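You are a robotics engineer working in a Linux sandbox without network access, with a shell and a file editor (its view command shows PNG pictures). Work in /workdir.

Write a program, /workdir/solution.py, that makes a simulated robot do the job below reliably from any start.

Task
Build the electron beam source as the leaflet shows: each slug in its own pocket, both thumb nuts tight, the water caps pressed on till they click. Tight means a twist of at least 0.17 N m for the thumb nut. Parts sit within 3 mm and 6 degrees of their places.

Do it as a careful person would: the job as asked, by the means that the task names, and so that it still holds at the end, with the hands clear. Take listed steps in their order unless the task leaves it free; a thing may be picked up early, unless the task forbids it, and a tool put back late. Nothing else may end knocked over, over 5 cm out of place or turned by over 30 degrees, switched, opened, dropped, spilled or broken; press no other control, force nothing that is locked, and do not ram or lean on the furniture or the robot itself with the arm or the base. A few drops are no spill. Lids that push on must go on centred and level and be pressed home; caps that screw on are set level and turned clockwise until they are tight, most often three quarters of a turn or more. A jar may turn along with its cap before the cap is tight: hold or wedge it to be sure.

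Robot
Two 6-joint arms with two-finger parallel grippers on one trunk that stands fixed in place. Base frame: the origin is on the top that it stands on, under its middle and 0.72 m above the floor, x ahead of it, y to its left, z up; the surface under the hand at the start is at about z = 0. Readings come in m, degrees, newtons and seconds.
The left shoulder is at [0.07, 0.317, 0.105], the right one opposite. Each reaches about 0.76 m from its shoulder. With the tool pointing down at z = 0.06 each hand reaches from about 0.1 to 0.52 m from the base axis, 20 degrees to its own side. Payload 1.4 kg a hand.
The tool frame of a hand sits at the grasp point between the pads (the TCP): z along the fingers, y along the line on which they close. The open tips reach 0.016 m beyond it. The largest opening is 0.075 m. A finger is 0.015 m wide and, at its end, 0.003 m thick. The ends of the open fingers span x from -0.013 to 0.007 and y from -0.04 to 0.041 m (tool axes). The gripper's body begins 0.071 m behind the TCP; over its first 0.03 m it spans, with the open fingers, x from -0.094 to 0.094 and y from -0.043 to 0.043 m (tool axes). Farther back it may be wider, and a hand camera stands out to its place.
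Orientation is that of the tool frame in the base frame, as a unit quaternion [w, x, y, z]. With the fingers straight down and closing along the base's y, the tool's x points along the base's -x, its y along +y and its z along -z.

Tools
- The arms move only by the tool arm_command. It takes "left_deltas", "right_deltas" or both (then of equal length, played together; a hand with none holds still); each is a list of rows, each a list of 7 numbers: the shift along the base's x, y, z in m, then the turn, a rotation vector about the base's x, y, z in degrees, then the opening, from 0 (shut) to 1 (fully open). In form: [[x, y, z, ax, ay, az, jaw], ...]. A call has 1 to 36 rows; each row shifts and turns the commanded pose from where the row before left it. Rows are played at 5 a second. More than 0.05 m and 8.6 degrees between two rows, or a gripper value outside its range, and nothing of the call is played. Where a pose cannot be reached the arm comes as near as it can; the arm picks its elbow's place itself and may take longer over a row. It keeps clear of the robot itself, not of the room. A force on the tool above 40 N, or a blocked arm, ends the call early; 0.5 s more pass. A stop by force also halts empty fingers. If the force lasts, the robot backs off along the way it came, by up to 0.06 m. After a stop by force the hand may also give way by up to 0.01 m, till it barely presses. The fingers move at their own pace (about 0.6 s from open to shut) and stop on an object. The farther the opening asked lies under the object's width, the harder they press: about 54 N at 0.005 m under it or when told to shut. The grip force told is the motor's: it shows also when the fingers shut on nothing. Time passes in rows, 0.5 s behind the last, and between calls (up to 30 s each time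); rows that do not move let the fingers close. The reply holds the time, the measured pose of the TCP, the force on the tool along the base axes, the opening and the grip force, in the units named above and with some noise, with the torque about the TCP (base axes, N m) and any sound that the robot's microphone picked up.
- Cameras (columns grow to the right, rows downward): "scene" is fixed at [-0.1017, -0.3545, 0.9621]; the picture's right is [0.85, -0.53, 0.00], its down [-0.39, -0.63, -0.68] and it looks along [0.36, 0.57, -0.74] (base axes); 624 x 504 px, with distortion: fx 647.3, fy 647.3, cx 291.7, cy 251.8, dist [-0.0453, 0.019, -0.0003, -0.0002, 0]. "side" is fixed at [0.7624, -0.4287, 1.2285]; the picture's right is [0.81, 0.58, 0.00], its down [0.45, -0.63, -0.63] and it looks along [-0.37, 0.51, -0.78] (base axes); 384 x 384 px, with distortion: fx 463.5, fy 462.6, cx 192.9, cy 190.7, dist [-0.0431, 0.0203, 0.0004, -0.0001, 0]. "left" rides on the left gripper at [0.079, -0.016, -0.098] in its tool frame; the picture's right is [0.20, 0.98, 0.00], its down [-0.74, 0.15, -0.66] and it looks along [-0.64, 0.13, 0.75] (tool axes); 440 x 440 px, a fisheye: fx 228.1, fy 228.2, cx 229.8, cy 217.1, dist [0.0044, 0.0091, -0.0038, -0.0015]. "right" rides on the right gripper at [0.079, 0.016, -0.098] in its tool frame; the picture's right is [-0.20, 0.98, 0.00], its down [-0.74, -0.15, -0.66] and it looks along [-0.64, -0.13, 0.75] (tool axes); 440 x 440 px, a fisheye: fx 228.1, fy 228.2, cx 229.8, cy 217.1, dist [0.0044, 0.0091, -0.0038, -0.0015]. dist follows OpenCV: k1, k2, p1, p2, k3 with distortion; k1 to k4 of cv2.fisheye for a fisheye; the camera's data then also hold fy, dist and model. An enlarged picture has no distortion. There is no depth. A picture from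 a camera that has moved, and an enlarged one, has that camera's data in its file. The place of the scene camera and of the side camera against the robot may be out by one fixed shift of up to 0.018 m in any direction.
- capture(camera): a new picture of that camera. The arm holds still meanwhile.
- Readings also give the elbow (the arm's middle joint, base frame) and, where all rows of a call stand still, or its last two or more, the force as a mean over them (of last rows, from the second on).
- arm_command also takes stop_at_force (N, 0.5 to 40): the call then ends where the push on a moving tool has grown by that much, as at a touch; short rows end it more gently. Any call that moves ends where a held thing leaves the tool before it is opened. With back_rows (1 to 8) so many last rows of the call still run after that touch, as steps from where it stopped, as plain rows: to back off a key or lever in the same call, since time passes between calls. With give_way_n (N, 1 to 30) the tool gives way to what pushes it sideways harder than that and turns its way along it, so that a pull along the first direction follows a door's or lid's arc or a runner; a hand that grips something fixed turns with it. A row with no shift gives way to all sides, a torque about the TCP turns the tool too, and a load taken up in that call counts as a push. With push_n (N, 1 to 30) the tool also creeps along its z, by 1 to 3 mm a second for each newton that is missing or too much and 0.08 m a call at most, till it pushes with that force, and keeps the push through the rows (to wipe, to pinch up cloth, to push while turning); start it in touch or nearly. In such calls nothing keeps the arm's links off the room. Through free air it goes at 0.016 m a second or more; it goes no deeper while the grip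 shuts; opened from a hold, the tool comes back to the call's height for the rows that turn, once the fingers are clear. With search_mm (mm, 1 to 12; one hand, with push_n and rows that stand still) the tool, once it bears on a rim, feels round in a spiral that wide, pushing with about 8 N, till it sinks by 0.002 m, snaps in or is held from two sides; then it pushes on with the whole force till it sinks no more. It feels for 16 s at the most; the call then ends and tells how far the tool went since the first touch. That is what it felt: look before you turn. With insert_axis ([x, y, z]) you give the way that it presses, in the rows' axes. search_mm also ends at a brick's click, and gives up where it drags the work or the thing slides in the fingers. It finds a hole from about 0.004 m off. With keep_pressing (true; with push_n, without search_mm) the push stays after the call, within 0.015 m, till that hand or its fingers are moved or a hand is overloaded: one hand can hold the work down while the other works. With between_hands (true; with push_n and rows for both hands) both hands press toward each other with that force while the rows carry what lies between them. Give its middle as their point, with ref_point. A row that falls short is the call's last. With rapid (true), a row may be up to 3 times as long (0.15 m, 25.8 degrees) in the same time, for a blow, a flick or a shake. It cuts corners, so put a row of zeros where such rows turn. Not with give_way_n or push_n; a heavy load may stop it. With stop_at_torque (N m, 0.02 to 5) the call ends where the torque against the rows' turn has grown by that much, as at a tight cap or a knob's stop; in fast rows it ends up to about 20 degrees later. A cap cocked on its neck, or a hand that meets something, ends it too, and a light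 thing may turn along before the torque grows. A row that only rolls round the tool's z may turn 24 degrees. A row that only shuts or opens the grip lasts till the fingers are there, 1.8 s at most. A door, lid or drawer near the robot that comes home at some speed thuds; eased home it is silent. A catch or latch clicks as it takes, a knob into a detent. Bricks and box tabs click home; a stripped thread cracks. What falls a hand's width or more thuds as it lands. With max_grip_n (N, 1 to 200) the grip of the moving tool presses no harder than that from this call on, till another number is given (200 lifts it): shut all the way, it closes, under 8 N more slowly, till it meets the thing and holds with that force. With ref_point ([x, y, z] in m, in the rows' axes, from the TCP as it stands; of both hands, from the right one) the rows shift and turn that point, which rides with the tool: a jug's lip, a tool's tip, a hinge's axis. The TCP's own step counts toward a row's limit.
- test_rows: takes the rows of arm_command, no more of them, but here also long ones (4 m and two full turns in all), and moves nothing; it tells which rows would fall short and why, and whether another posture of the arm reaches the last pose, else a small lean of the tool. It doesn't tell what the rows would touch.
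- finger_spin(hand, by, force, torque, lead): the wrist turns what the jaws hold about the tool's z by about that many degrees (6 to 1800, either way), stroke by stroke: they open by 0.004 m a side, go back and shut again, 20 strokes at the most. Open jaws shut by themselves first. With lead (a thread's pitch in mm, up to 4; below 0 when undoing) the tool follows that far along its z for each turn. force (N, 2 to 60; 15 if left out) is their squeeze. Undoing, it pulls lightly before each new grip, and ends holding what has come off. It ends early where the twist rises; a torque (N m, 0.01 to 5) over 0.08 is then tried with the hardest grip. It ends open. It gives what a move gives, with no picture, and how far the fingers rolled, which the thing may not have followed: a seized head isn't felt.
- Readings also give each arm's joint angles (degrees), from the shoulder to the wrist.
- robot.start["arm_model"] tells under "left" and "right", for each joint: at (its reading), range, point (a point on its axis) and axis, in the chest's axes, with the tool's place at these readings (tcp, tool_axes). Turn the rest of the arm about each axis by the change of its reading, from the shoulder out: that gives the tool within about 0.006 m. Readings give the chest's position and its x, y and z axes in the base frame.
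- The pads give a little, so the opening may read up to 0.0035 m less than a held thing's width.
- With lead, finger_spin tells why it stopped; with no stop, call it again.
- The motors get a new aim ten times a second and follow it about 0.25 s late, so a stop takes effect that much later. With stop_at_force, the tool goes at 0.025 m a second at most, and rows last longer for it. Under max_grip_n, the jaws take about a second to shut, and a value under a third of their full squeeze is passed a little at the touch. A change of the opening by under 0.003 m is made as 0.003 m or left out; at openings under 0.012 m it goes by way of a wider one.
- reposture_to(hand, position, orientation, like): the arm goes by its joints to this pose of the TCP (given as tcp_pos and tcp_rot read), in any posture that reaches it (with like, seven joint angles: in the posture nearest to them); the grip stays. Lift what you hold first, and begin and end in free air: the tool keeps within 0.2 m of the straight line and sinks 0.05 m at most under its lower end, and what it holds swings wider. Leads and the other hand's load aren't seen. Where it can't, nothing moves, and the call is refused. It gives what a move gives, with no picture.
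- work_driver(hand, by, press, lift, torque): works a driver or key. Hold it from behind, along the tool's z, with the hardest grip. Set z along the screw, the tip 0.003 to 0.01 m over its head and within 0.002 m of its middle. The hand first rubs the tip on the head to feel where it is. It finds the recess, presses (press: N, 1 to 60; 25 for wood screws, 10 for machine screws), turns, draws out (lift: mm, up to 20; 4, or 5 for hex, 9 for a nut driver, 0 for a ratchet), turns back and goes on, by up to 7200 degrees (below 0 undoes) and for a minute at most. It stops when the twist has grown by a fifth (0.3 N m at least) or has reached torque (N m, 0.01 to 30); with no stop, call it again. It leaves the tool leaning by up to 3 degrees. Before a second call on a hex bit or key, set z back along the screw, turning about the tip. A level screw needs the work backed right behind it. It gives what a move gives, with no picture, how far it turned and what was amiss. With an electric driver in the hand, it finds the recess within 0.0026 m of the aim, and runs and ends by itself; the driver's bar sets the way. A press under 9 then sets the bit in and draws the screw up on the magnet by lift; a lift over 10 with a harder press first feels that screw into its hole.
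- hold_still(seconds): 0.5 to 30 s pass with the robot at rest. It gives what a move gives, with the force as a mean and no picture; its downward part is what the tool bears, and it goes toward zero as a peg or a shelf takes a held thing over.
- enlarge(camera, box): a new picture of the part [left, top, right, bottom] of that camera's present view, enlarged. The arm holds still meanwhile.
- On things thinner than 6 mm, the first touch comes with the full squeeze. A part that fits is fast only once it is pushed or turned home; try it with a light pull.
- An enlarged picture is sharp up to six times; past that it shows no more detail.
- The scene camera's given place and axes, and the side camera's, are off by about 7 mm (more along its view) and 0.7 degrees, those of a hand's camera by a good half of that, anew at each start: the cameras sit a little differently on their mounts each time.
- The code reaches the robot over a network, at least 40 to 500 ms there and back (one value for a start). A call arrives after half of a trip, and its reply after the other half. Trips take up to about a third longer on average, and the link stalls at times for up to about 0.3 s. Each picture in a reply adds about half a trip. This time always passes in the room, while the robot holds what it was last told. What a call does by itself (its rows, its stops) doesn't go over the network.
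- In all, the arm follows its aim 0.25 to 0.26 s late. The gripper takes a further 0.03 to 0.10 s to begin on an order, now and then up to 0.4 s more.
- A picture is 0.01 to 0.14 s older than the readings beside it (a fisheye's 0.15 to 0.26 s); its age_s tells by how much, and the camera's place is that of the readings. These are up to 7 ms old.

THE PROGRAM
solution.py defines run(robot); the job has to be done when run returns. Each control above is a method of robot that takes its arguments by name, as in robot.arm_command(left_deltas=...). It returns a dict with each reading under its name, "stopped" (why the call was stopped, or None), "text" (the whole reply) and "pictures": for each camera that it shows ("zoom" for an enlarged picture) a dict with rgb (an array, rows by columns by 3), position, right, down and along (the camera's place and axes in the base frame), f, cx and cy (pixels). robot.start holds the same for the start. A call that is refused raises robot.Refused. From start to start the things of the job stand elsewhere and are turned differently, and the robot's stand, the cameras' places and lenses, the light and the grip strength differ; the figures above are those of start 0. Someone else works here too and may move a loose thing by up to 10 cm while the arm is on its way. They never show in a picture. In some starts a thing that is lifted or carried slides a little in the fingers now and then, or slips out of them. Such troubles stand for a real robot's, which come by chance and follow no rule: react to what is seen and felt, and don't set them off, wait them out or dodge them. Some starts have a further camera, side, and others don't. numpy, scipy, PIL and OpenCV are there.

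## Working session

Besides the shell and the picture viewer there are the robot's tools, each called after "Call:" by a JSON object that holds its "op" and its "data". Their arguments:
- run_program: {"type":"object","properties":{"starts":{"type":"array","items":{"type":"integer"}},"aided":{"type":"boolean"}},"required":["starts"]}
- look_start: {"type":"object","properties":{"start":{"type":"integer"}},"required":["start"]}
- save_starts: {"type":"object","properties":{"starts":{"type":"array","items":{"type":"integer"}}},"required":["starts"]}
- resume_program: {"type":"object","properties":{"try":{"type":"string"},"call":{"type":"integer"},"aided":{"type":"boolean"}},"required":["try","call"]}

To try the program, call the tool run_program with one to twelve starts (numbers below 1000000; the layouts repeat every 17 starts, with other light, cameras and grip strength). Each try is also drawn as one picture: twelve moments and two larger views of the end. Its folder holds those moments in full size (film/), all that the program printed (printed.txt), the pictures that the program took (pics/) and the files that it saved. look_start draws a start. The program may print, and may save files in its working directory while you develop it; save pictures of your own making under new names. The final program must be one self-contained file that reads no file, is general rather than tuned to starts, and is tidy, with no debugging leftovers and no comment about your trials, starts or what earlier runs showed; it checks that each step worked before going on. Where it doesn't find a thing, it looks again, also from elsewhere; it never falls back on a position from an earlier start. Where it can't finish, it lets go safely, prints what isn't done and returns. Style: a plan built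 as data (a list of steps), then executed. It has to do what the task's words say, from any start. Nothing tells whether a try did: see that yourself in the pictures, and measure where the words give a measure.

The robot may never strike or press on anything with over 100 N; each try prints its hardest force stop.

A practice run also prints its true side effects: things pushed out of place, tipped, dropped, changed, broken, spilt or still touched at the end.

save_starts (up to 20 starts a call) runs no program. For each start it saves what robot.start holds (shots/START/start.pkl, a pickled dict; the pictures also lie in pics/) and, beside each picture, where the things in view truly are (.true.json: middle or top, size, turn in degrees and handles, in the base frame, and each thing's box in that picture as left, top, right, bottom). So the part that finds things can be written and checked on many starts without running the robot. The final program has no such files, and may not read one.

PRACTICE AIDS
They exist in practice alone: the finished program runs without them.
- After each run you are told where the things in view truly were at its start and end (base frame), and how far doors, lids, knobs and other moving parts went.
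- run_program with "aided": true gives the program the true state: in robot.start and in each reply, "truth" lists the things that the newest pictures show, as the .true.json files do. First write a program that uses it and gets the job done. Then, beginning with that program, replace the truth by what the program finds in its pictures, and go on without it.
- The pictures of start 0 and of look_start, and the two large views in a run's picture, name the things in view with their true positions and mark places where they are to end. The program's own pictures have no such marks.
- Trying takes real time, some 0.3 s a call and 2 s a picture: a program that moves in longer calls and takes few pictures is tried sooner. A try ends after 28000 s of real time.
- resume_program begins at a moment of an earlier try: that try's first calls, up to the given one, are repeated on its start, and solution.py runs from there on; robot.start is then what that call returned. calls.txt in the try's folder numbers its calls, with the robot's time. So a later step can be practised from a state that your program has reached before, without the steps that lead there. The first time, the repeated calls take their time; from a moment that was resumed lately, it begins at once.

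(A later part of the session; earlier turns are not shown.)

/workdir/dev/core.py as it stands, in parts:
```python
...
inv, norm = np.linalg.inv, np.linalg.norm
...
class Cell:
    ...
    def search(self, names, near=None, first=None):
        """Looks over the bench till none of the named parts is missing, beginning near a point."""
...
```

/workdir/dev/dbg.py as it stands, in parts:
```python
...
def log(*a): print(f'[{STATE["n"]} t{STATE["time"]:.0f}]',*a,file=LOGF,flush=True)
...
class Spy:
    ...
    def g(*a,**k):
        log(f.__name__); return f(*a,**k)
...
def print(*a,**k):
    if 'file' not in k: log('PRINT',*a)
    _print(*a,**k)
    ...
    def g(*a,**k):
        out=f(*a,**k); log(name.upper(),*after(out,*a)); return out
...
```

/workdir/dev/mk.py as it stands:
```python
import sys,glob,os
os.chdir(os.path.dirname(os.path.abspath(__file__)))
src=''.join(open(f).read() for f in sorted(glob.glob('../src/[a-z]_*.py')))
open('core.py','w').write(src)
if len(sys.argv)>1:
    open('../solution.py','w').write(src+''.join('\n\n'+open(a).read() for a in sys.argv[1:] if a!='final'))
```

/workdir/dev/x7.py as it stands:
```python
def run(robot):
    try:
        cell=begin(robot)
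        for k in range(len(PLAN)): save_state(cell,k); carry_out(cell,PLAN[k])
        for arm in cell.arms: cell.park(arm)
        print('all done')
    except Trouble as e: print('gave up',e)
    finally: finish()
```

View /workdir/runs/021_start0/film.png

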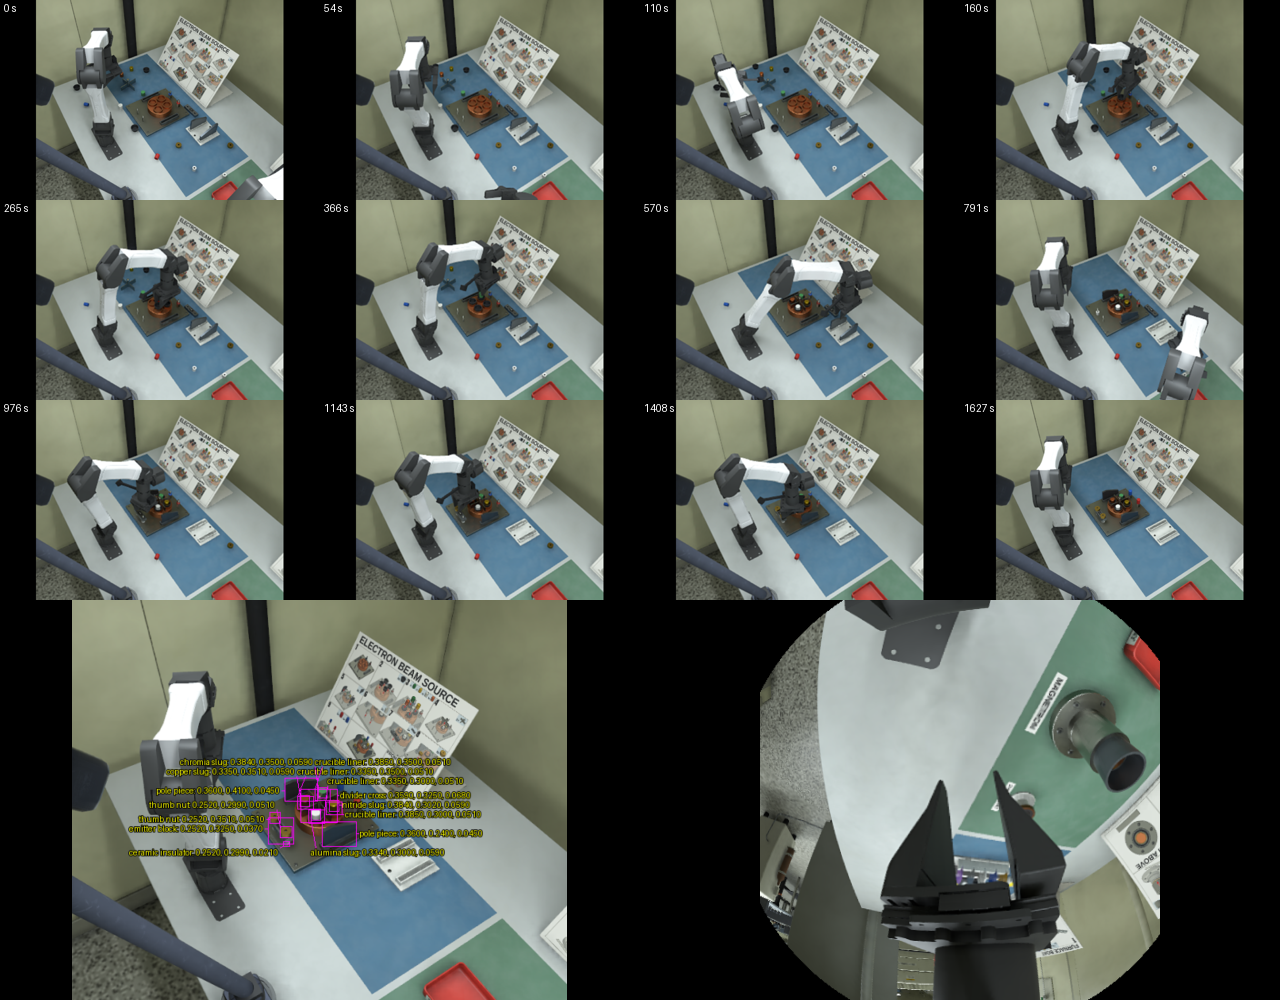

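```bash
cd /workdir/dev; python mk.py dbg.py x7.py
```

```text
(no output)
```

Call:
{"op": "run_program", "data": {"starts": [1,2,3,4,5,6,7,8,9,10,11,12], "aided": true}}

```text
start 1: the program ran to its end; ended at 1230 s after 720 calls; force stops 0; side effects: none; picture: runs/022_start1/film.png
truly, at the start (base frame, m): crucible liner middle [0.205, -0.057, 0.009], turned 11.0 degrees; copper slug middle [0.407, 0.22, 0.012], turned -86.0 degrees; crucible liner middle [0.486, 0.183, 0.009], turned -22.0 degrees; alumina slug middle [0.199, 0.092, 0.012], turned -80.0 degrees; crucible liner middle [0.269, 0.307, 0.009], turned 16.0 degrees; nitride slug middle [0.34, 0.169, 0.012], turned -175.0 degrees; crucible liner middle [0.265, 0.385, 0.009], turned 85.0 degrees; chromia slug middle [0.45, 0.364, 0.012], turned 158.0 degrees; divider cross middle [0.163, 0.187, 0.026], turned 0.0 degrees; pole piece middle [0.455, -0.155, 0.038], turned -90.0 degrees; pole piece middle [0.455, -0.225, 0.038], turned 90.0 degrees; ceramic insulator middle [0.511, -0.075, 0.009], turned 150.0 degrees; ceramic insulator middle [0.196, -0.16, 0.009], turned -77.0 degrees; emitter block middle [0.534, -0.334, 0.007], turned -166.0 degrees; thumb nut middle [0.274, -0.243, 0.007], turned -67.0 degrees; thumb nut middle [0.218, -0.108, 0.007], turned 94.0 degrees
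truly, at the end (base frame, m): crucible liner middle [0.336, 0.0, 0.051], turned -68.0 degrees; copper slug middle [0.334, 0.05, 0.059], turned -92.0 degrees; crucible liner middle [0.335, 0.051, 0.052], turned -128.0 degrees; alumina slug middle [0.336, 0.001, 0.058], turned -148.0 degrees; crucible liner middle [0.385, 0.05, 0.052], turned 33.0 degrees; nitride slug middle [0.385, 0.0, 0.059], turned 168.0 degrees; crucible liner middle [0.384, -0.001, 0.052], turned 117.0 degrees; chromia slug middle [0.385, 0.05, 0.059], turned 11.0 degrees; divider cross middle [0.36, 0.024, 0.068], turned 90.0 degrees; pole piece middle [0.36, 0.11, 0.045], turned -90.0 degrees; pole piece middle [0.147, -0.037, 0.004], turned 9.0 degrees; ceramic insulator middle [0.511, -0.075, 0.009], turned 150.0 degrees; ceramic insulator middle [0.196, -0.16, 0.009], turned -77.0 degrees; emitter block middle [0.534, -0.334, 0.007], turned -166.0 degrees; thumb nut middle [0.274, -0.243, 0.007], turned -67.0 degrees; thumb nut middle [0.218, -0.108, 0.007], turned 94.0 degrees
missing {} leaflet [218.6 -45.1   0.    0.    0.    3.1]
pole piece: the pole piece stops 6 mm short
pole piece: the right arm was stopped: stopped in row 6 (right hand): the held thing left the tool; the commanded pose is now the measured one
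LOST pole piece [-116.7  -77.3   72.8]
pole piece: the pole piece was not where it had been
pole piece: the pole piece was not where it had been
pole piece: the pole piece was not where it had been
pole piece: the pole piece was not where it had been
pole piece: the pole piece was not where it had been
pole piece: the pole piece was not where it had been
pole piece: the pole piece was not where it had been
pole piece: the pole piece was not where it had been
pole piece: the pole piece was not where it had been
gave up too many tries
cpu 142 calls 720

start 2: the program ran to its end; ended at 1363 s after 925 calls; force stops 0; side effects: none; picture: runs/022_start2/film.png
truly, at the start (base frame, m): crucible liner middle [0.278, 0.155, 0.009], turned -179.0 degrees; copper slug middle [0.218, 0.085, 0.012], turned -168.0 degrees; crucible liner middle [0.435, 0.247, 0.009], turned -79.0 degrees; alumina slug middle [0.546, 0.275, 0.012], turned -146.0 degrees; crucible liner middle [0.499, -0.083, 0.009], turned -119.0 degrees; nitride slug middle [0.326, 0.28, 0.012], turned -132.0 degrees; crucible liner middle [0.204, 0.246, 0.009], turned -173.0 degrees; chromia slug middle [0.548, 0.21, 0.012], turned -132.0 degrees; divider cross middle [0.392, 0.104, 0.026], turned 137.0 degrees; pole piece middle [0.455, -0.255, 0.038], turned -90.0 degrees; pole piece middle [0.455, -0.325, 0.038], turned 90.0 degrees; ceramic insulator middle [0.543, -0.032, 0.009], turned -19.0 degrees; ceramic insulator middle [0.18, -0.023, 0.009], turned 37.0 degrees; emitter block middle [0.171, -0.223, 0.007], turned 96.0 degrees; thumb nut middle [0.227, -0.505, 0.007], turned -106.0 degrees; thumb nut middle [0.318, -0.455, 0.007], turned 51.0 degrees
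truly, at the end (base frame, m): crucible liner middle [0.385, -0.1, 0.051], turned 152.0 degrees; copper slug middle [0.334, -0.05, 0.059], turned -172.0 degrees; crucible liner middle [0.386, -0.05, 0.052], turned -108.0 degrees; alumina slug middle [0.334, -0.099, 0.059], turned 156.0 degrees; crucible liner middle [0.335, -0.1, 0.052], turned -123.0 degrees; nitride slug middle [0.385, -0.1, 0.058], turned 116.0 degrees; crucible liner middle [0.335, -0.05, 0.051], turned 159.0 degrees; chromia slug middle [0.385, -0.049, 0.059], turned -161.0 degrees; divider cross middle [0.36, -0.076, 0.068], turned 90.0 degrees; pole piece middle [0.36, 0.01, 0.045], turned -90.0 degrees; pole piece middle [0.36, -0.16, 0.045], turned -90.0 degrees; ceramic insulator middle [0.252, -0.101, 0.021], turned -135.0 degrees; ceramic insulator middle [0.252, -0.049, 0.021], turned 56.0 degrees; emitter block middle [0.252, -0.076, 0.037], turned 90.0 degrees; thumb nut middle [0.252, -0.101, 0.051], turned -14.0 degrees; thumb nut middle [0.252, -0.049, 0.051], turned 142.0 degrees
missing {} leaflet [247.3   3.3   0.    0.    0.    0.9]
liner: the liner was not where it had been
all done
cpu 44 calls 925

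start 3: the program ran to its end; ended at 427 s after 253 calls; force stops 0; side effects: none; picture: runs/022_start3/film.png
truly, at the start (base frame, m): crucible liner middle [0.325, 0.111, 0.009], turned -2.0 degrees; copper slug middle [0.332, 0.258, 0.012], turned 68.0 degrees; crucible liner middle [0.169, 0.184, 0.009], turned 61.0 degrees; alumina slug middle [0.546, 0.176, 0.012], turned 9.0 degrees; crucible liner middle [0.154, 0.0, 0.009], turned -148.0 degrees; nitride slug middle [0.618, 0.186, 0.012], turned -17.0 degrees; crucible liner middle [0.437, 0.262, 0.009], turned -120.0 degrees; chromia slug middle [0.249, 0.073, 0.012], turned -127.0 degrees; divider cross middle [0.445, 0.135, 0.026], turned -82.0 degrees; pole piece middle [0.455, -0.255, 0.038], turned -90.0 degrees; pole piece middle [0.455, -0.325, 0.038], turned 90.0 degrees; ceramic insulator middle [0.413, -0.2, 0.009], turned -101.0 degrees; ceramic insulator middle [0.466, 0.045, 0.009], turned -126.0 degrees; emitter block middle [0.241, -0.339, 0.007], turned 116.0 degrees; thumb nut middle [0.267, -0.474, 0.007], turned 168.0 degrees; thumb nut middle [0.338, -0.325, 0.007], turned -40.0 degrees
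truly, at the end (base frame, m): crucible liner middle [0.386, -0.1, 0.052], turned -34.0 degrees; copper slug middle [0.332, 0.258, 0.012], turned 68.0 degrees; crucible liner middle [0.335, -0.05, 0.052], turned -59.0 degrees; alumina slug middle [0.546, 0.176, 0.012], turned 9.0 degrees; crucible liner middle [0.386, -0.05, 0.051], turned 90.0 degrees; nitride slug middle [0.618, 0.186, 0.012], turned -17.0 degrees; crucible liner middle [0.335, -0.1, 0.052], turned -167.0 degrees; chromia slug middle [0.384, -0.049, 0.059], turned -157.0 degrees; divider cross middle [0.445, 0.135, 0.026], turned -82.0 degrees; pole piece middle [0.455, -0.255, 0.038], turned -90.0 degrees; pole piece middle [0.455, -0.325, 0.038], turned 90.0 degrees; ceramic insulator middle [0.413, -0.2, 0.009], turned -101.0 degrees; ceramic insulator middle [0.466, 0.045, 0.009], turned -126.0 degrees; emitter block middle [0.241, -0.339, 0.007], turned 116.0 degrees; thumb nut middle [0.267, -0.474, 0.007], turned 168.0 degrees; thumb nut middle [0.338, -0.325, 0.007], turned -40.0 degrees
missing {} leaflet [192.9   6.6   0.    0.    0.   -2.3]
liner: the liner was not where it had been
yellow slug: no way is found to bring the yellow slug to its place
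yellow slug: no way is found to bring the yellow slug to its place
yellow slug: no way is found to bring the yellow slug to its place
yellow slug: no way is found to bring the yellow slug to its place
yellow slug: no way is found to bring the yellow slug to its place
yellow slug: no way is found to bring the yellow slug to its place
yellow slug: no way is found to bring the yellow slug to its place
yellow slug: no way is found to bring the yellow slug to its place
yellow slug: no way is found to bring the yellow slug to its place
yellow slug: no way is found to bring the yellow slug to its place
gave up too many tries
cpu 44 calls 253

start 4: the program ran to its end; ended at 332 s after 236 calls; force stops 0; side effects: none; picture: runs/022_start4/film.png
truly, at the start (base frame, m): crucible liner middle [0.201, 0.467, 0.009], turned -22.0 degrees; copper slug middle [0.233, 0.528, 0.012], turned -2.0 degrees; crucible liner middle [0.255, 0.395, 0.009], turned 132.0 degrees; alumina slug middle [0.512, 0.626, 0.012], turned -23.0 degrees; crucible liner middle [0.482, 0.245, 0.009], turned -45.0 degrees; nitride slug middle [0.184, 0.257, 0.012], turned 107.0 degrees; crucible liner middle [0.118, 0.539, 0.009], turned 147.0 degrees; chromia slug middle [0.392, 0.633, 0.012], turned -115.0 degrees; divider cross middle [0.378, 0.495, 0.026], turned -120.0 degrees; pole piece middle [0.455, 0.045, 0.038], turned -90.0 degrees; pole piece middle [0.455, -0.025, 0.038], turned 90.0 degrees; ceramic insulator middle [0.172, 0.202, 0.009], turned -177.0 degrees; ceramic insulator middle [0.246, 0.104, 0.009], turned -41.0 degrees; emitter block middle [0.241, -0.051, 0.007], turned 0.0 degrees; thumb nut middle [0.305, -0.122, 0.007], turned 69.0 degrees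; thumb nut middle [0.16, 0.098, 0.007], turned -168.0 degrees
truly, at the end (base frame, m): crucible liner middle [0.385, 0.2, 0.051], turned -84.0 degrees; copper slug middle [0.233, 0.528, 0.012], turned -2.0 degrees; crucible liner middle [0.334, 0.2, 0.052], turned 97.0 degrees; alumina slug middle [0.512, 0.626, 0.012], turned -23.0 degrees; crucible liner middle [0.334, 0.25, 0.052], turned -55.0 degrees; nitride slug middle [0.383, 0.2, 0.058], turned 68.0 degrees; crucible liner middle [0.385, 0.25, 0.052], turned 59.0 degrees; chromia slug middle [0.384, 0.25, 0.059], turned -174.0 degrees; divider cross middle [0.378, 0.495, 0.026], turned -120.0 degrees; pole piece middle [0.455, 0.045, 0.038], turned -90.0 degrees; pole piece middle [0.455, -0.025, 0.038], turned 90.0 degrees; ceramic insulator middle [0.172, 0.202, 0.009], turned -177.0 degrees; ceramic insulator middle [0.246, 0.104, 0.009], turned -41.0 degrees; emitter block middle [0.241, -0.051, 0.007], turned 0.0 degrees; thumb nut middle [0.305, -0.122, 0.007], turned 69.0 degrees; thumb nut middle [0.16, 0.098, 0.007], turned -168.0 degrees
missing {} leaflet [221.2 -26.9   0.    0.    0.   -3.7]
white slug: no way is found to bring the white slug to its place
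white slug: no way is found to bring the white slug to its place
white slug: no way is found to bring the white slug to its place
white slug: no way is found to bring the white slug to its place
white slug: no way is found to bring the white slug to its place
white slug: no way is found to bring the white slug to its place
white slug: no way is found to bring the white slug to its place
white slug: no way is found to bring the white slug to its place
white slug: no way is found to bring the white slug to its place
white slug: no way is found to bring the white slug to its place
gave up too many tries
cpu 36 calls 236

start 5: the program ran to its end; ended at 2668 s after 1342 calls; force stops 0; side effects: none; picture: runs/022_start5/film.png
truly, at the start (base frame, m): crucible liner middle [0.195, 0.189, 0.009], turned 102.0 degrees; copper slug middle [0.195, 0.032, 0.012], turned -55.0 degrees; crucible liner middle [0.385, 0.33, 0.009], turned -67.0 degrees; alumina slug middle [0.517, 0.168, 0.012], turned -144.0 degrees; crucible liner middle [0.27, 0.141, 0.009], turned 177.0 degrees; nitride slug middle [0.419, 0.267, 0.012], turned -65.0 degrees; crucible liner middle [0.134, 0.194, 0.009], turned 73.0 degrees; chromia slug middle [0.508, 0.331, 0.012], turned 66.0 degrees; divider cross middle [0.418, 0.172, 0.026], turned -169.0 degrees; pole piece middle [0.455, -0.205, 0.038], turned -90.0 degrees; pole piece middle [0.455, -0.275, 0.038], turned 90.0 degrees; ceramic insulator middle [0.271, -0.381, 0.009], turned -60.0 degrees; ceramic insulator middle [0.412, -0.149, 0.009], turned 12.0 degrees; emitter block middle [0.396, -0.393, 0.007], turned 94.0 degrees; thumb nut middle [0.266, -0.302, 0.007], turned -36.0 degrees; thumb nut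 middle [0.196, -0.291, 0.007], turned 99.0 degrees
truly, at the end (base frame, m): crucible liner middle [0.385, -0.049, 0.051], turned 76.0 degrees; copper slug middle [0.336, 0.001, 0.059], turned -170.0 degrees; crucible liner middle [0.335, -0.05, 0.052], turned -131.0 degrees; alumina slug middle [0.335, -0.051, 0.059], turned 174.0 degrees; crucible liner middle [0.384, 0.0, 0.052], turned 174.0 degrees; nitride slug middle [0.386, -0.049, 0.059], turned -108.0 degrees; crucible liner middle [0.335, 0.001, 0.052], turned 142.0 degrees; chromia slug middle [0.383, 0.001, 0.059], turned 23.0 degrees; divider cross middle [0.359, -0.024, 0.068], turned -180.0 degrees; pole piece middle [0.36, 0.06, 0.045], turned -90.0 degrees; pole piece middle [0.36, -0.11, 0.045], turned -90.0 degrees; ceramic insulator middle [0.252, 0.001, 0.021], turned 53.0 degrees; ceramic insulator middle [0.252, -0.051, 0.021], turned 148.0 degrees; emitter block middle [0.252, -0.024, 0.037], turned -90.0 degrees; thumb nut middle [0.252, 0.001, 0.051], turned 4.0 degrees; thumb nut middle [0.252, -0.051, 0.051], turned -175.0 degrees
missing {'blue cap': 1} leaflet [ 233.3 -112.6    0.     0.     0.    -3.9]
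liner: the right hand is held up by something
liner: the right hand is held up by something
blue cap: no blue cap is found
blue cap: no blue cap is found
blue cap: no blue cap is found
all done
cpu 178 calls 1342

start 6: the program ran to its end; ended at 1213 s after 830 calls; force stops 0; side effects: none; picture: runs/022_start6/film.png
truly, at the start (base frame, m): crucible liner middle [0.064, 0.094, 0.009], turned 28.0 degrees; copper slug middle [0.351, 0.115, 0.012], turned 36.0 degrees; crucible liner middle [0.195, 0.257, 0.009], turned 2.0 degrees; alumina slug middle [0.22, 0.351, 0.012], turned 81.0 degrees; crucible liner middle [0.457, 0.016, 0.009], turned 98.0 degrees; nitride slug middle [0.347, 0.182, 0.012], turned 131.0 degrees; crucible liner middle [0.265, 0.102, 0.009], turned -74.0 degrees; chromia slug middle [0.284, 0.207, 0.012], turned -51.0 degrees; divider cross middle [0.475, 0.275, 0.026], turned 135.0 degrees; pole piece middle [0.405, -0.205, 0.038], turned -90.0 degrees; pole piece middle [0.405, -0.275, 0.038], turned 90.0 degrees; ceramic insulator middle [0.203, 0.126, 0.009], turned 90.0 degrees; ceramic insulator middle [0.502, -0.275, 0.009], turned 133.0 degrees; emitter block middle [0.257, -0.375, 0.007], turned -102.0 degrees; thumb nut middle [0.393, -0.351, 0.007], turned 142.0 degrees; thumb nut middle [0.14, -0.233, 0.007], turned 132.0 degrees
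truly, at the end (base frame, m): crucible liner middle [0.334, -0.049, 0.052], turned -63.0 degrees; copper slug middle [0.284, 0.0, 0.059], turned 76.0 degrees; crucible liner middle [0.285, 0.0, 0.052], turned -74.0 degrees; alumina slug middle [0.285, -0.05, 0.059], turned 117.0 degrees; crucible liner middle [0.284, -0.049, 0.051], turned 68.0 degrees; nitride slug middle [0.334, -0.05, 0.059], turned 114.0 degrees; crucible liner middle [0.334, -0.001, 0.052], turned -150.0 degrees; chromia slug middle [0.335, -0.001, 0.059], turned 33.0 degrees; divider cross middle [0.31, -0.026, 0.068], turned 90.0 degrees; pole piece middle [0.31, 0.06, 0.045], turned -90.0 degrees; pole piece middle [0.31, -0.11, 0.045], turned -90.0 degrees; ceramic insulator middle [0.202, 0.001, 0.021], turned 89.0 degrees; ceramic insulator middle [0.202, -0.051, 0.021], turned -52.0 degrees; emitter block middle [0.202, -0.024, 0.037], turned 90.0 degrees; thumb nut middle [0.202, 0.001, 0.051], turned -137.0 degrees; thumb nut middle [0.202, -0.051, 0.051], turned -171.0 degrees
missing {} leaflet [230.3  -0.2   0.    0.    0.   -0.2]
blue cap: the blue cap does not click
red cap: no way is found to bring the red cap to its place
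red cap: no way is found to bring the red cap to its place
red cap: no way is found to bring the red cap to its place
red cap: no way is found to bring the red cap to its place
red cap: no way is found to bring the red cap to its place
red cap: no way is found to bring the red cap to its place
red cap: no way is found to bring the red cap to its place
red cap: no way is found to bring the red cap to its place
red cap: no way is found to bring the red cap to its place
red cap: no way is found to bring the red cap to its place
gave up too many tries
cpu 102 calls 830

start 7: the program ran to its end; ended at 1402 s after 882 calls; force stops 0; side effects: none; picture: runs/022_start7/film.png
truly, at the start (base frame, m): crucible liner middle [0.116, 0.466, 0.009], turned -106.0 degrees; copper slug middle [0.271, 0.474, 0.012], turned 9.0 degrees; crucible liner middle [0.233, 0.415, 0.009], turned 22.0 degrees; alumina slug middle [0.516, 0.55, 0.012], turned -108.0 degrees; crucible liner middle [0.524, 0.291, 0.009], turned 78.0 degrees; nitride slug middle [0.185, 0.51, 0.012], turned -36.0 degrees; crucible liner middle [0.416, 0.614, 0.009], turned -154.0 degrees; chromia slug middle [0.313, 0.599, 0.012], turned -165.0 degrees; divider cross middle [0.359, 0.508, 0.026], turned -173.0 degrees; pole piece middle [0.455, 0.045, 0.038], turned -90.0 degrees; pole piece middle [0.455, -0.025, 0.038], turned 90.0 degrees; ceramic insulator middle [0.191, 0.271, 0.009], turned -119.0 degrees; ceramic insulator middle [0.516, -0.077, 0.009], turned 160.0 degrees; emitter block middle [0.507, 0.122, 0.007], turned -165.0 degrees; thumb nut middle [0.109, -0.02, 0.007], turned -161.0 degrees; thumb nut middle [0.296, 0.084, 0.007], turned 156.0 degrees
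truly, at the end (base frame, m): crucible liner middle [0.384, 0.2, 0.052], turned 167.0 degrees; copper slug middle [0.335, 0.25, 0.059], turned -40.0 degrees; crucible liner middle [0.384, 0.25, 0.052], turned -21.0 degrees; alumina slug middle [0.335, 0.2, 0.059], turned -160.0 degrees; crucible liner middle [0.335, 0.2, 0.052], turned 60.0 degrees; nitride slug middle [0.384, 0.2, 0.059], turned -80.0 degrees; crucible liner middle [0.335, 0.25, 0.052], turned -36.0 degrees; chromia slug middle [0.385, 0.25, 0.059], turned -159.0 degrees; divider cross middle [0.36, 0.225, 0.068], turned -90.0 degrees; pole piece middle [0.36, 0.31, 0.045], turned -90.0 degrees; pole piece middle [0.36, 0.14, 0.045], turned -90.0 degrees; ceramic insulator middle [0.252, 0.251, 0.021], turned 120.0 degrees; ceramic insulator middle [0.252, 0.198, 0.021], turned -153.0 degrees; emitter block middle [0.252, 0.226, 0.037], turned 90.0 degrees; thumb nut middle [0.252, 0.199, 0.051], turned -109.0 degrees; thumb nut middle [0.252, 0.251, 0.051], turned -166.0 degrees
missing {} leaflet [235.7  37.8   0.    0.    0.   -1. ]
all done
cpu 54 calls 882

start 8: the program ran to its end; ended at 1503 s after 861 calls; force stops 0; side effects: none; picture: runs/022_start8/film.png
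truly, at the start (base frame, m): crucible liner middle [0.143, -0.069, 0.009], turned 73.0 degrees; copper slug middle [0.282, 0.099, 0.012], turned 163.0 degrees; crucible liner middle [0.113, 0.165, 0.009], turned -39.0 degrees; alumina slug middle [0.279, 0.29, 0.012], turned 169.0 degrees; crucible liner middle [0.522, 0.057, 0.009], turned 61.0 degrees; nitride slug middle [0.214, -0.059, 0.012], turned 101.0 degrees; crucible liner middle [0.27, 0.047, 0.009], turned 101.0 degrees; chromia slug middle [0.386, 0.107, 0.012], turned -92.0 degrees; divider cross middle [0.487, 0.185, 0.026], turned -19.0 degrees; pole piece middle [0.455, -0.255, 0.038], turned -90.0 degrees; pole piece middle [0.455, -0.325, 0.038], turned 90.0 degrees; ceramic insulator middle [0.182, -0.209, 0.009], turned 77.0 degrees; ceramic insulator middle [0.539, -0.139, 0.009], turned -11.0 degrees; emitter block middle [0.316, -0.424, 0.007], turned -178.0 degrees; thumb nut middle [0.546, -0.434, 0.007], turned -166.0 degrees; thumb nut middle [0.199, -0.5, 0.007], turned 64.0 degrees
truly, at the end (base frame, m): crucible liner middle [0.386, -0.05, 0.051], turned -65.0 degrees; copper slug middle [0.336, -0.05, 0.059], turned 39.0 degrees; crucible liner middle [0.335, -0.05, 0.052], turned -53.0 degrees; alumina slug middle [0.335, -0.099, 0.059], turned 1.0 degrees; crucible liner middle [0.334, -0.1, 0.052], turned 33.0 degrees; nitride slug middle [0.384, -0.1, 0.059], turned 9.0 degrees; crucible liner middle [0.386, -0.1, 0.052], turned 56.0 degrees; chromia slug middle [0.384, -0.05, 0.059], turned -106.0 degrees; divider cross middle [0.359, -0.075, 0.068], turned -89.0 degrees; pole piece middle [0.36, 0.01, 0.045], turned -90.0 degrees; pole piece middle [0.36, -0.16,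 0.045], turned -90.0 degrees; ceramic insulator middle [0.252, -0.049, 0.021], turned 146.0 degrees; ceramic insulator middle [0.252, -0.101, 0.021], turned 25.0 degrees; emitter block middle [0.252, -0.075, 0.037], turned -90.0 degrees; thumb nut middle [0.252, -0.101, 0.051], turned -23.0 degrees; thumb nut middle [0.252, -0.049, 0.051], turned 165.0 degrees
missing {} leaflet [234.1  15.2   0.    0.    0.   -2.2]
all done
cpu 53 calls 861

start 9: the program ran to its end; ended at 1538 s after 886 calls; force stops 0; side effects: none; picture: runs/022_start9/film.png
truly, at the start (base frame, m): crucible liner middle [0.179, 0.521, 0.009], turned 42.0 degrees; copper slug middle [0.154, 0.409, 0.012], turned -37.0 degrees; crucible liner middle [0.247, 0.352, 0.009], turned -43.0 degrees; alumina slug middle [0.38, 0.544, 0.012], turned 82.0 degrees; crucible liner middle [0.295, 0.608, 0.009], turned 22.0 degrees; nitride slug middle [0.55, 0.425, 0.012], turned -90.0 degrees; crucible liner middle [0.187, 0.196, 0.009], turned 48.0 degrees; chromia slug middle [0.444, 0.555, 0.012], turned -149.0 degrees; divider cross middle [0.387, 0.38, 0.026], turned -38.0 degrees; pole piece middle [0.455, 0.045, 0.038], turned -90.0 degrees; pole piece middle [0.455, -0.025, 0.038], turned 90.0 degrees; ceramic insulator middle [0.405, -0.1, 0.009], turned 39.0 degrees; ceramic insulator middle [0.285, 0.039, 0.009], turned 66.0 degrees; emitter block middle [0.06, -0.115, 0.007], turned -54.0 degrees; thumb nut middle [0.359, -0.092, 0.007], turned -55.0 degrees; thumb nut middle [0.406, 0.103, 0.007], turned 9.0 degrees
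truly, at the end (base frame, m): crucible liner middle [0.384, 0.25, 0.052], turned -31.0 degrees; copper slug middle [0.335, 0.25, 0.059], turned -123.0 degrees; crucible liner middle [0.334, 0.2, 0.051], turned -114.0 degrees; alumina slug middle [0.334, 0.199, 0.059], turned -46.0 degrees; crucible liner middle [0.385, 0.2, 0.051], turned 9.0 degrees; nitride slug middle [0.384, 0.2, 0.058], turned -116.0 degrees; crucible liner middle [0.335, 0.251, 0.051], turned 46.0 degrees; chromia slug middle [0.384, 0.25, 0.059], turned 176.0 degrees; divider cross middle [0.36, 0.226, 0.068], turned 0.0 degrees; pole piece middle [0.36, 0.31, 0.045], turned -90.0 degrees; pole piece middle [0.36, 0.14, 0.045], turned -90.0 degrees; ceramic insulator middle [0.252, 0.199, 0.021], turned 74.0 degrees; ceramic insulator middle [0.252, 0.251, 0.021], turned 18.0 degrees; emitter block middle [0.252, 0.226, 0.037], turned -90.0 degrees; thumb nut middle [0.252, 0.199, 0.051], turned 91.0 degrees; thumb nut middle [0.252, 0.251, 0.051], turned 70.0 degrees
missing {} leaflet [241.    1.8   0.    0.    0.    0.6]
all done
cpu 66 calls 886

start 10: the program ran to its end; ended at 1599 s after 948 calls; force stops 0; side effects: none; picture: runs/022_start10/film.png
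truly, at the start (base frame, m): crucible liner middle [0.41, 0.571, 0.009], turned -121.0 degrees; copper slug middle [0.103, 0.505, 0.012], turned 53.0 degrees; crucible liner middle [0.265, 0.577, 0.009], turned 93.0 degrees; alumina slug middle [0.26, 0.456, 0.012], turned -168.0 degrees; crucible liner middle [0.428, 0.3, 0.009], turned 170.0 degrees; nitride slug middle [0.159, 0.188, 0.012], turned -135.0 degrees; crucible liner middle [0.187, 0.406, 0.009], turned -89.0 degrees; chromia slug middle [0.303, 0.418, 0.012], turned -106.0 degrees; divider cross middle [0.425, 0.422, 0.026], turned 34.0 degrees; pole piece middle [0.405, -0.005, 0.038], turned -90.0 degrees; pole piece middle [0.405, -0.075, 0.038], turned 90.0 degrees; ceramic insulator middle [0.172, 0.354, 0.009], turned -107.0 degrees; ceramic insulator middle [0.423, 0.159, 0.009], turned -60.0 degrees; emitter block middle [0.215, 0.03, 0.007], turned 124.0 degrees; thumb nut middle [0.445, 0.066, 0.007], turned 100.0 degrees; thumb nut middle [0.08, 0.125, 0.007], turned 72.0 degrees
truly, at the end (base frame, m): crucible liner middle [0.285, 0.2, 0.051], turned -72.0 degrees; copper slug middle [0.284, 0.2, 0.059], turned -44.0 degrees; crucible liner middle [0.334, 0.15, 0.052], turned 79.0 degrees; alumina slug middle [0.284, 0.151, 0.059], turned 129.0 degrees; crucible liner middle [0.336, 0.2, 0.052], turned 145.0 degrees; nitride slug middle [0.333, 0.15, 0.059], turned -73.0 degrees; crucible liner middle [0.285, 0.15, 0.052], turned -165.0 degrees; chromia slug middle [0.335, 0.2, 0.059], turned -155.0 degrees; divider cross middle [0.309, 0.176, 0.068], turned 0.0 degrees; pole piece middle [0.31, 0.26, 0.045], turned -90.0 degrees; pole piece middle [0.31, 0.09, 0.045], turned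 -90.0 degrees; ceramic insulator middle [0.202, 0.149, 0.021], turned 106.0 degrees; ceramic insulator middle [0.202, 0.201, 0.021], turned -153.0 degrees; emitter block middle [0.201, 0.174, 0.037], turned 90.0 degrees; thumb nut middle [0.202, 0.149, 0.051], turned 98.0 degrees; thumb nut middle [0.202, 0.201, 0.051], turned 116.0 degrees
missing {} leaflet [217.  -65.1   0.    0.    0.   -1.4]
all done
cpu 57 calls 948

start 11: the program ran to its end; ended at 681 s after 361 calls; force stops 0; side effects: none; picture: runs/022_start11/film.png
truly, at the start (base frame, m): crucible liner middle [0.284, 0.281, 0.009], turned -154.0 degrees; copper slug middle [0.382, 0.052, 0.012], turned -124.0 degrees; crucible liner middle [0.268, 0.207, 0.009], turned -80.0 degrees; alumina slug middle [0.087, -0.053, 0.012], turned 33.0 degrees; crucible liner middle [0.259, 0.061, 0.009], turned 66.0 degrees; nitride slug middle [-0.025, 0.266, 0.012], turned -168.0 degrees; crucible liner middle [0.105, 0.009, 0.009], turned -178.0 degrees; chromia slug middle [0.389, 0.282, 0.012], turned -170.0 degrees; divider cross middle [0.368, 0.162, 0.026], turned 101.0 degrees; pole piece middle [0.355, -0.255, 0.038], turned -90.0 degrees; pole piece middle [0.355, -0.325, 0.038], turned 90.0 degrees; ceramic insulator middle [0.118, -0.4, 0.009], turned -134.0 degrees; ceramic insulator middle [0.411, -0.097, 0.009], turned 85.0 degrees; emitter block middle [0.053, -0.15, 0.007], turned -104.0 degrees; thumb nut middle [0.312, -0.392, 0.007], turned 47.0 degrees; thumb nut middle [0.182, -0.192, 0.007], turned -174.0 degrees
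truly, at the end (base frame, m): crucible liner middle [0.235, -0.049, 0.052], turned 57.0 degrees; copper slug middle [0.382, 0.052, 0.012], turned -124.0 degrees; crucible liner middle [0.235, -0.099, 0.052], turned -127.0 degrees; alumina slug middle [0.087, -0.053, 0.012], turned 33.0 degrees; crucible liner middle [0.284, -0.05, 0.052], turned 159.0 degrees; nitride slug middle [-0.025, 0.266, 0.012], turned -168.0 degrees; crucible liner middle [0.285, -0.1, 0.052], turned 142.0 degrees; chromia slug middle [0.285, -0.05, 0.059], turned 135.0 degrees; divider cross middle [0.368, 0.162, 0.026], turned 101.0 degrees; pole piece middle [0.355, -0.255, 0.038], turned -90.0 degrees; pole piece middle [0.355, -0.325, 0.038], turned 90.0 degrees; ceramic insulator middle [0.118, -0.4, 0.009], turned -134.0 degrees; ceramic insulator middle [0.411, -0.097, 0.009], turned 85.0 degrees; emitter block middle [0.053, -0.15, 0.007], turned -104.0 degrees; thumb nut middle [0.312, -0.392, 0.007], turned 47.0 degrees; thumb nut middle [0.182, -0.192, 0.007], turned -174.0 degrees
missing {'orange slug': 1} leaflet [215.5  27.    0.    0.    0.    4. ]
yellow slug: the left arm was stopped: stopped in row 27 (left hand): the arm was blocked (arm near the robot's body); the commanded pose is now the measured one
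yellow slug: the left hand is held up by something
yellow slug: the left hand is held up by something
yellow slug: the left hand is held up by something
yellow slug: the left hand is held up by something
yellow slug: the left hand is held up by something
yellow slug: the left arm was stopped: stopped in row 1 (left hand): the arm was blocked (arm near the robot's body); the commanded pose is now the measured one
yellow slug: the left hand is held up by something
yellow slug: the left hand is held up by something
yellow slug: the left hand is held up by something
gave up too many tries
cpu 57 calls 361

start 12: the program ran to its end; ended at 1530 s after 903 calls; force stops 0; side effects: none; picture: runs/022_start12/film.png
truly, at the start (base frame, m): crucible liner middle [0.142, 0.105, 0.009], turned -169.0 degrees; copper slug middle [0.535, 0.235, 0.012], turned 72.0 degrees; crucible liner middle [0.261, 0.122, 0.009], turned -126.0 degrees; alumina slug middle [0.282, 0.24, 0.012], turned 97.0 degrees; crucible liner middle [0.163, -0.031, 0.009], turned 2.0 degrees; nitride slug middle [0.224, 0.331, 0.012], turned 80.0 degrees; crucible liner middle [0.228, 0.227, 0.009], turned -21.0 degrees; chromia slug middle [0.236, 0.041, 0.012], turned -103.0 degrees; divider cross middle [0.421, 0.159, 0.026], turned -86.0 degrees; pole piece middle [0.455, -0.255, 0.038], turned -90.0 degrees; pole piece middle [0.455, -0.325, 0.038], turned 90.0 degrees; ceramic insulator middle [0.232, -0.2, 0.009], turned 58.0 degrees; ceramic insulator middle [0.181, -0.393, 0.009], turned -7.0 degrees; emitter block middle [0.127, -0.477, 0.007], turned 159.0 degrees; thumb nut middle [0.178, -0.147, 0.007], turned 178.0 degrees; thumb nut middle [0.363, -0.47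, 0.007], turned -121.0 degrees
truly, at the end (base frame, m): crucible liner middle [0.385, -0.1, 0.052], turned -26.0 degrees; copper slug middle [0.335, -0.049, 0.059], turned 25.0 degrees; crucible liner middle [0.335, -0.1, 0.052], turned -123.0 degrees; alumina slug middle [0.334, -0.1, 0.059], turned 145.0 degrees; crucible liner middle [0.385, -0.05, 0.051], turned -132.0 degrees; nitride slug middle [0.386, -0.101, 0.059], turned -25.0 degrees; crucible liner middle [0.336, -0.05, 0.052], turned -163.0 degrees; chromia slug middle [0.383, -0.051, 0.059], turned -132.0 degrees; divider cross middle [0.361, -0.076, 0.068], turned -90.0 degrees; pole piece middle [0.36, 0.01, 0.045], turned -90.0 degrees; pole piece middle [0.36, -0.16, 0.045], turned -90.0 degrees; ceramic insulator middle [0.252, -0.049, 0.021], turned 74.0 degrees; ceramic insulator middle [0.252, -0.101, 0.021], turned 173.0 degrees; emitter block middle [0.252, -0.075, 0.037], turned -90.0 degrees; thumb nut middle [0.252, -0.101, 0.051], turned 139.0 degrees; thumb nut middle [0.252, -0.049, 0.051], turned -46.0 degrees
missing {} leaflet [220.8  46.7   0.    0.    0.    7.6]
nut: the nut was not where it had been
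blue cap: the blue cap does not click
all done
cpu 47 calls 903
```

```bash
cd /workdir/dev; cat > lg.py <<'E'
import sys,re
run,a,b=sys.argv[1],int(sys.argv[2]),int(sys.argv[3]); skip=sys.argv[4:] 
for l in open(f'/workdir/runs/{run}/log.txt'):
    m=re.match(r'\[(\d+) t\d+\] +(.*)',l)
    if m and a<=int(m[1])<=b and "TEXT {'stopped" not in l and not any(s in l for s in skip):
        print(m[1],re.sub(r' +',' ',re.sub(r'; the commanded.*|stopped in |arm_command |: the force on the tool changed by as much as was asked','',m[2]))[:190])
E
grep -n "STATE" ../runs/022_start1/log.txt | sed -n 10,14p; python lg.py 022_start1 345 470 | head -50
```

```text
169:[307 t488] STATE 9 307
185:[338 t546] STATE recover 338
196:[364 t577] STATE 10 364
214:[398 t643] STATE recover 398
225:[426 t658] STATE recover 426
351 fit look_at_plate PLATE 0.66 sh0.54 [ 0.3 0.7 0.5 0.1 -0. -0. ] at [0.3 0.7 0.5]
352 fit inspect_load POLE 0.85 sh0.75 [ 0.1 0. -0. 0.1 -0. -0. ] at [15.2 84.7 29.9]
359 LOWER pole piece 0.5 0.9
363 fit look_at_plate PLATE 0.67 sh0.54 [ 0.1 0.4 -0.6 0. 0. -0. ] at [ 0.1 0.4 -0.6]
364 fit locate POLE 0.87 sh0.71 [-0.3 -0.7 -0.1 0. -0. -0.1] at [14.7 84.3 11.9]
364 LOCATE pole piece True [-0.3 -0.7 -0.1 0. -0. -0.1]
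364 STATE 10 364
364 LEG pole piece right cost 38 hold 10 from [ 109.5 -250. 5. ] to [-220. -115. 0.] j [ 10. 29. 81. 57. -1. -10.] [ 80. -10. 129. 61. 10. 101.]
366 fit confirm POLE 0.81 sh0.68 [ 0.3 -1.8 -1.6 -0.2 0.1 0.2] at [ 109.8 -251.8 3.4]
368 fit confirm POLE 0.84 sh0.68 [-0. 0.5 -0.6 -0.1 -0.1 0. ] at [ 110.5 -250.7 4.3]
374 TAKE pole piece 7.8 50.1
376 fit inspect_load POLE 0.89 sh0.60 [ 0.2 0.5 0.6 -0.1 0.3 0.2] at [-219.3 -114.8 54.8]
381 STOP row 3 (right hand)
381 LOWER pole piece 8.7 0.9
385 fit confirm POLE 0.71 sh0.92 [-0.8 -1.5 0.3 0.4 -0.4 0. ] at [-220.8 -116.5 0.3]
385 LEG pole piece right cost 18 hold 0 from [-221.2 -117.1 0. ] to [ 15. -85. 12.] j [ 65. -8. 129. 57. 0. -65.] [ 36. 31. 78. 68. 1. -35.]
387 fit confirm POLE 0.80 sh1.00 [ 4.4 0.1 1. 0.5 0.3 -0.2] at [-216.7 -116.9 1. ]
389 fit confirm POLE 0.81 sh1.00 [-0.6 0.9 1.6 0.2 0. 0. ] at [-217.2 -117. 1.8]
397 TAKE pole piece 7.8 49.9
398 STOP row 6 (right hand): the held thing left the tool
398 PRINT pole piece: the right arm was stopped: row 6 (right hand): the held thing left the tool
398 PRINT LOST pole piece [-116.7 -77.3 72.8]
398 STATE recover 398
408 fit detect POLE 0.68 sh1.00 [-0.1 -2.9 0.1 0.5 1.5 -0. ] at [-409. -217.6 0.1]
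408 LEG pole piece right cost 26 hold 0 from [-409. -217.6 0. ] to [ 15. -85. 12.] j [132. -15. 134. 59. 1. -41.] [ 36. 31. 78. 68. 1. -35.]
410 fit confirm POLE 0.40 sh1.00 [ 3. -3.8 -0.5 -0.1 -2.8 -0.4] at [-406. -221.5 -0.5]
410 fit confirm POLE 0.40 sh1.00 [ 3.1 -3.6 -0.6 0.1 -2.8 -0.4] at [-406. -221.2 -0.6]
412 fit detect POLE 0.48 sh1.00 [ 0. -13.7 0.2 0.2 -2.7 -0.2] at [-406.1 -226.5 0.2]
420 fit detect POLE 0.53 sh0.66 [-0.8 0. 0.1 -1.2 0.1 0.2] at [ 59.1 -99.1 0.1]
421 fit detect POLE 0.50 sh0.67 [ 0.9 -0. 0.1 -1.5 -0.1 0.2] at [ 46.2 -99.2 0.1]
422 fit detect POLE 0.27 sh0.90 [-0.3 4.7 -0.1 -0.3 -0.1 5.6] at [ -13.9 -103.5 -0.1]
426 fit detect POLE 0.67 sh1.00 [-0.1 5.6 0.1 -0.2 1.5 -0.1] at [-408.8 150.9 0.1]
426 PRINT pole piece: the pole piece was not where it had been
426 STATE recover 426
428 LEG pole piece left cost 39 hold 0 from [-408.8 150.9 0. ] to [-205. -10. 0.] j [-128. -10. 129. 57. -0. 39.] [-78. 17. 101. 58. -0. -10.]
432 fit confirm POLE 0.45 sh1.00 [ 4.4 10.8 -1. 0.3 -1.8 -0.6] at [-404.4 161.7 -1. ]
432 fit confirm POLE 0.46 sh1.00 [ 4.5 10.9 -2.5 0.4 -1.8 -0.5] at [-404.3 161.7 -2.5]
434 fit detect POLE 0.46 sh1.00 [-2.6 11.6 -0.1 -0.3 -1.8 -0.6] at [-404.5 120.9 -0.1]
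435 fit detect POLE 0.46 sh1.00 [-2.6 15.1 -0. -0.4 -1.8 -0.6] at [-404.5 122.2 -0. ]
437 fit detect POLE 0.57 sh1.00 [ 0.1 -0.1 0. 1.4 -1.8 -0. ] at [-404.5 188.7 0. ]
438 fit detect POLE 0.48 sh1.00 [ 0.2 9.3 0.4 0.8 -1.9 0.2] at [-404.4 164.3 0.4]
439 fit detect POLE 0.43 sh1.00 [-0.3 5.5 -0.2 -0.1 -2.3 -0.9] at [-404.1 137.4 -0.2]
442 fit detect POLE 0.47 sh0.77 [-0.3 -8. 0.1 -2.3 -0. 0.2] at [ -5.1 -108.8 0.1]
454 fit detect POLE 0.47 sh0.92 [ 0.2 -0.4 -1.7 -2.3 0.9 2.1] at [ 115.9 -107.4 -1.7]
456 fit detect POLE 0.68 sh1.00 [-0.1 9.1 0.2 -0.2 1.5 -0.1] at [-408.9 152.2 0.2]
456 PRINT pole piece: the pole piece was not where it had been
456 STATE recover 456
458 LEG pole piece left cost 45 hold 0 from [-408.9 152.2 0. ] to [-205. -10. 0.] j [-128. -10. 130. 57. -0. 40.] [-78. 17. 101. 58. -0. -10.]
461 fit confirm POLE 0.48 sh1.00 [ 4.3 7.9 -0.6 0.3 -1.7 -0.7] at [-404.6 160.1 -0.6]
461 fit confirm POLE 0.48 sh1.00 [ 4.3 8.3 -1.4 0.5 -1.6 -0.7] at [-404.5 160.6 -1.4]
```

```bash
cd /workdir/dev; cat > st.py <<'E'
import sys,re,glob,numpy as np,collections
num=lambda s:np.array([float(x) for x in s.split()])
loc=collections.defaultdict(list); low=collections.defaultdict(list); grips=[]; takes=collections.Counter()
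for f in sorted(glob.glob(f'/workdir/runs/{sys.argv[1]}_start*/log.txt'),key=lambda f:int(re.search(r'start(\d+)',f)[1])):
    r=re.search(r'start(\d+)',f)[1]; out=[]; g=[]
    for l in open(f):
        n=re.match(r'\[(\d+)',l); n=n and n[1]
        if m:=re.search(r'fit inspect_load (\w+) (\S+) \S+ \[(.*?)\]',l):
            v=num(m[3])
            if np.linalg.norm(v[:3])>3 or np.linalg.norm(v[3:5])>3: out.append(f'{n}:slid {m[1]} {m[2]} {v.round().astype(int).tolist()}')
        if m:=re.search(r'LOCATE (.*) (True|False) \[(.*?)\]',l):
            v=num(m[3]); loc[m[1].split()[-1]].append((np.linalg.norm(v[:3]),np.linalg.norm(v[3:5])))
        if m:=re.search(r'LOWER (.*) (\S+) (\S+)$',l):
            if float(m[2])>3: out.append(f'{n}:low {m[1].split()[-1]} {m[2]}')
        if m:=re.search(r'FEEL_IN (.*) (\S+)$',l): out.append(f'feel {m[2]}')
        if m:=re.search(r'TAKE (.*) (\S+) (\S+)$',l): g.append(float(m[3])); takes[m[1].split()[-1]]+=1
        if m:=re.search(r'PUSH (\S+) (\S+) \S+ snap',l): out.append(f'snap{m[1]}@{m[2]}')
        if m:=re.search(r"PULL_TIGHT True (\S+) \[(.*?)\]",l): out.append(f'tight{float(m[1]):.2f}/{m[2].split(", ")[-1]}')
        if m:=re.search(r"heard: (\w+)",l):
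            if m[1]!='snap': out.append(f'{n}:{m[1]}')
    print(r,'grip',round(np.median(g)) if g else 0,'; '.join(out))
print(dict(takes))
for k,v in loc.items(): v=np.array(v); print(k,len(v),'off',np.sort(v[:,0])[-3:].round(1),'tilt',np.sort(v[:,1])[-4:].round(1))
E
python st.py 022
```

```text
1 grip 50 132:low liner 3.8; feel -1.1; 337:low piece 12.4; feel 5.8; 381:low piece 8.7
2 grip 52 feel -1.9; 203:low liner 5.0; feel -0.6; tight0.04/0.39; tight0.04/0.42; snap18.5@-3.3; snap15.8@-5.7
3 grip 59 125:slid LINER 0.74 [2, 0, 3, 0, 0, 0]
4 grip 55 115:low liner 4.1; feel -1.9
5 grip 52 206:slid LINER 0.88 [2, 1, 3, 0, 0, 0]; 215:low liner 3.8; feel 0.1; 245:low liner 3.9; feel -0.8; tight0.04/0.4; tight0.04/0.45; snap17.1@-2.7; snap21.4@-5.4
6 grip 53 tight0.01/0.42; tight0.04/0.43; 768:low cap 13.4; feel 0.4; snap20.9@-4.0
7 grip 51 158:slid LINER 0.95 [-1, 0, 2, 4, -2, 0]; 370:low piece 4.3; 488:low emitter 12.0; feel 0.0; tight0.04/0.35; tight0.01/0.42; snap11.6@-1.0; snap13.6@-2.6
8 grip 57 140:slid LINER 0.76 [1, 0, 4, 0, 0, 0]; tight0.04/0.35; tight0.04/0.41; snap16.6@-3.0; snap14.7@-2.4
9 grip 50 109:low liner 3.4; feel -2.3; 362:low piece 6.2; tight0.02/0.36; tight0.05/0.43; 772:low cap 6.3; snap19.9@-2.9; snap17.1@-3.7
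10 grip 60 415:low piece 4.3; 533:low emitter 12.3; feel 0.9; tight0.04/0.4; tight0.06/0.39; snap17.6@-1.8; 940:low cap 14.7; feel 1.3
11 grip 54 
12 grip 59 376:low piece 3.1; tight0.03/0.41; tight0.03/0.41; snap13.5@-2.0; snap21.4@-5.3
{'liner': 48, 'slug': 40, 'cross': 9, 'piece': 27, 'insulator': 16, 'emitter': 8, 'nut': 16, 'cap': 23}
liner 48 off [1.3 1.4 1.5] tilt [2.  2.1 3.1 3.2]
slug 40 off [1.7 1.8 2.1] tilt [1.1 1.6 1.6 2.4]
cross 9 off [1.3 1.4 1.5] tilt [0.4 0.5 0.7 0.7]
piece 18 off [ 1.4  1.4 27. ] tilt [ 0.4  0.5  0.6 11.7]
insulator 16 off [0.7 0.8 0.8] tilt [0.4 0.5 0.5 0.7]
emitter 8 off [1.2 1.2 1.3] tilt [1.6 1.7 2.  2.4]
nut 48 off [0.9 1.  1.1] tilt [0.7 0.8 0.9 0.9]
cap 15 off [1.7 1.8 1.8] tilt [1.  1.5 2.1 3. ]
```

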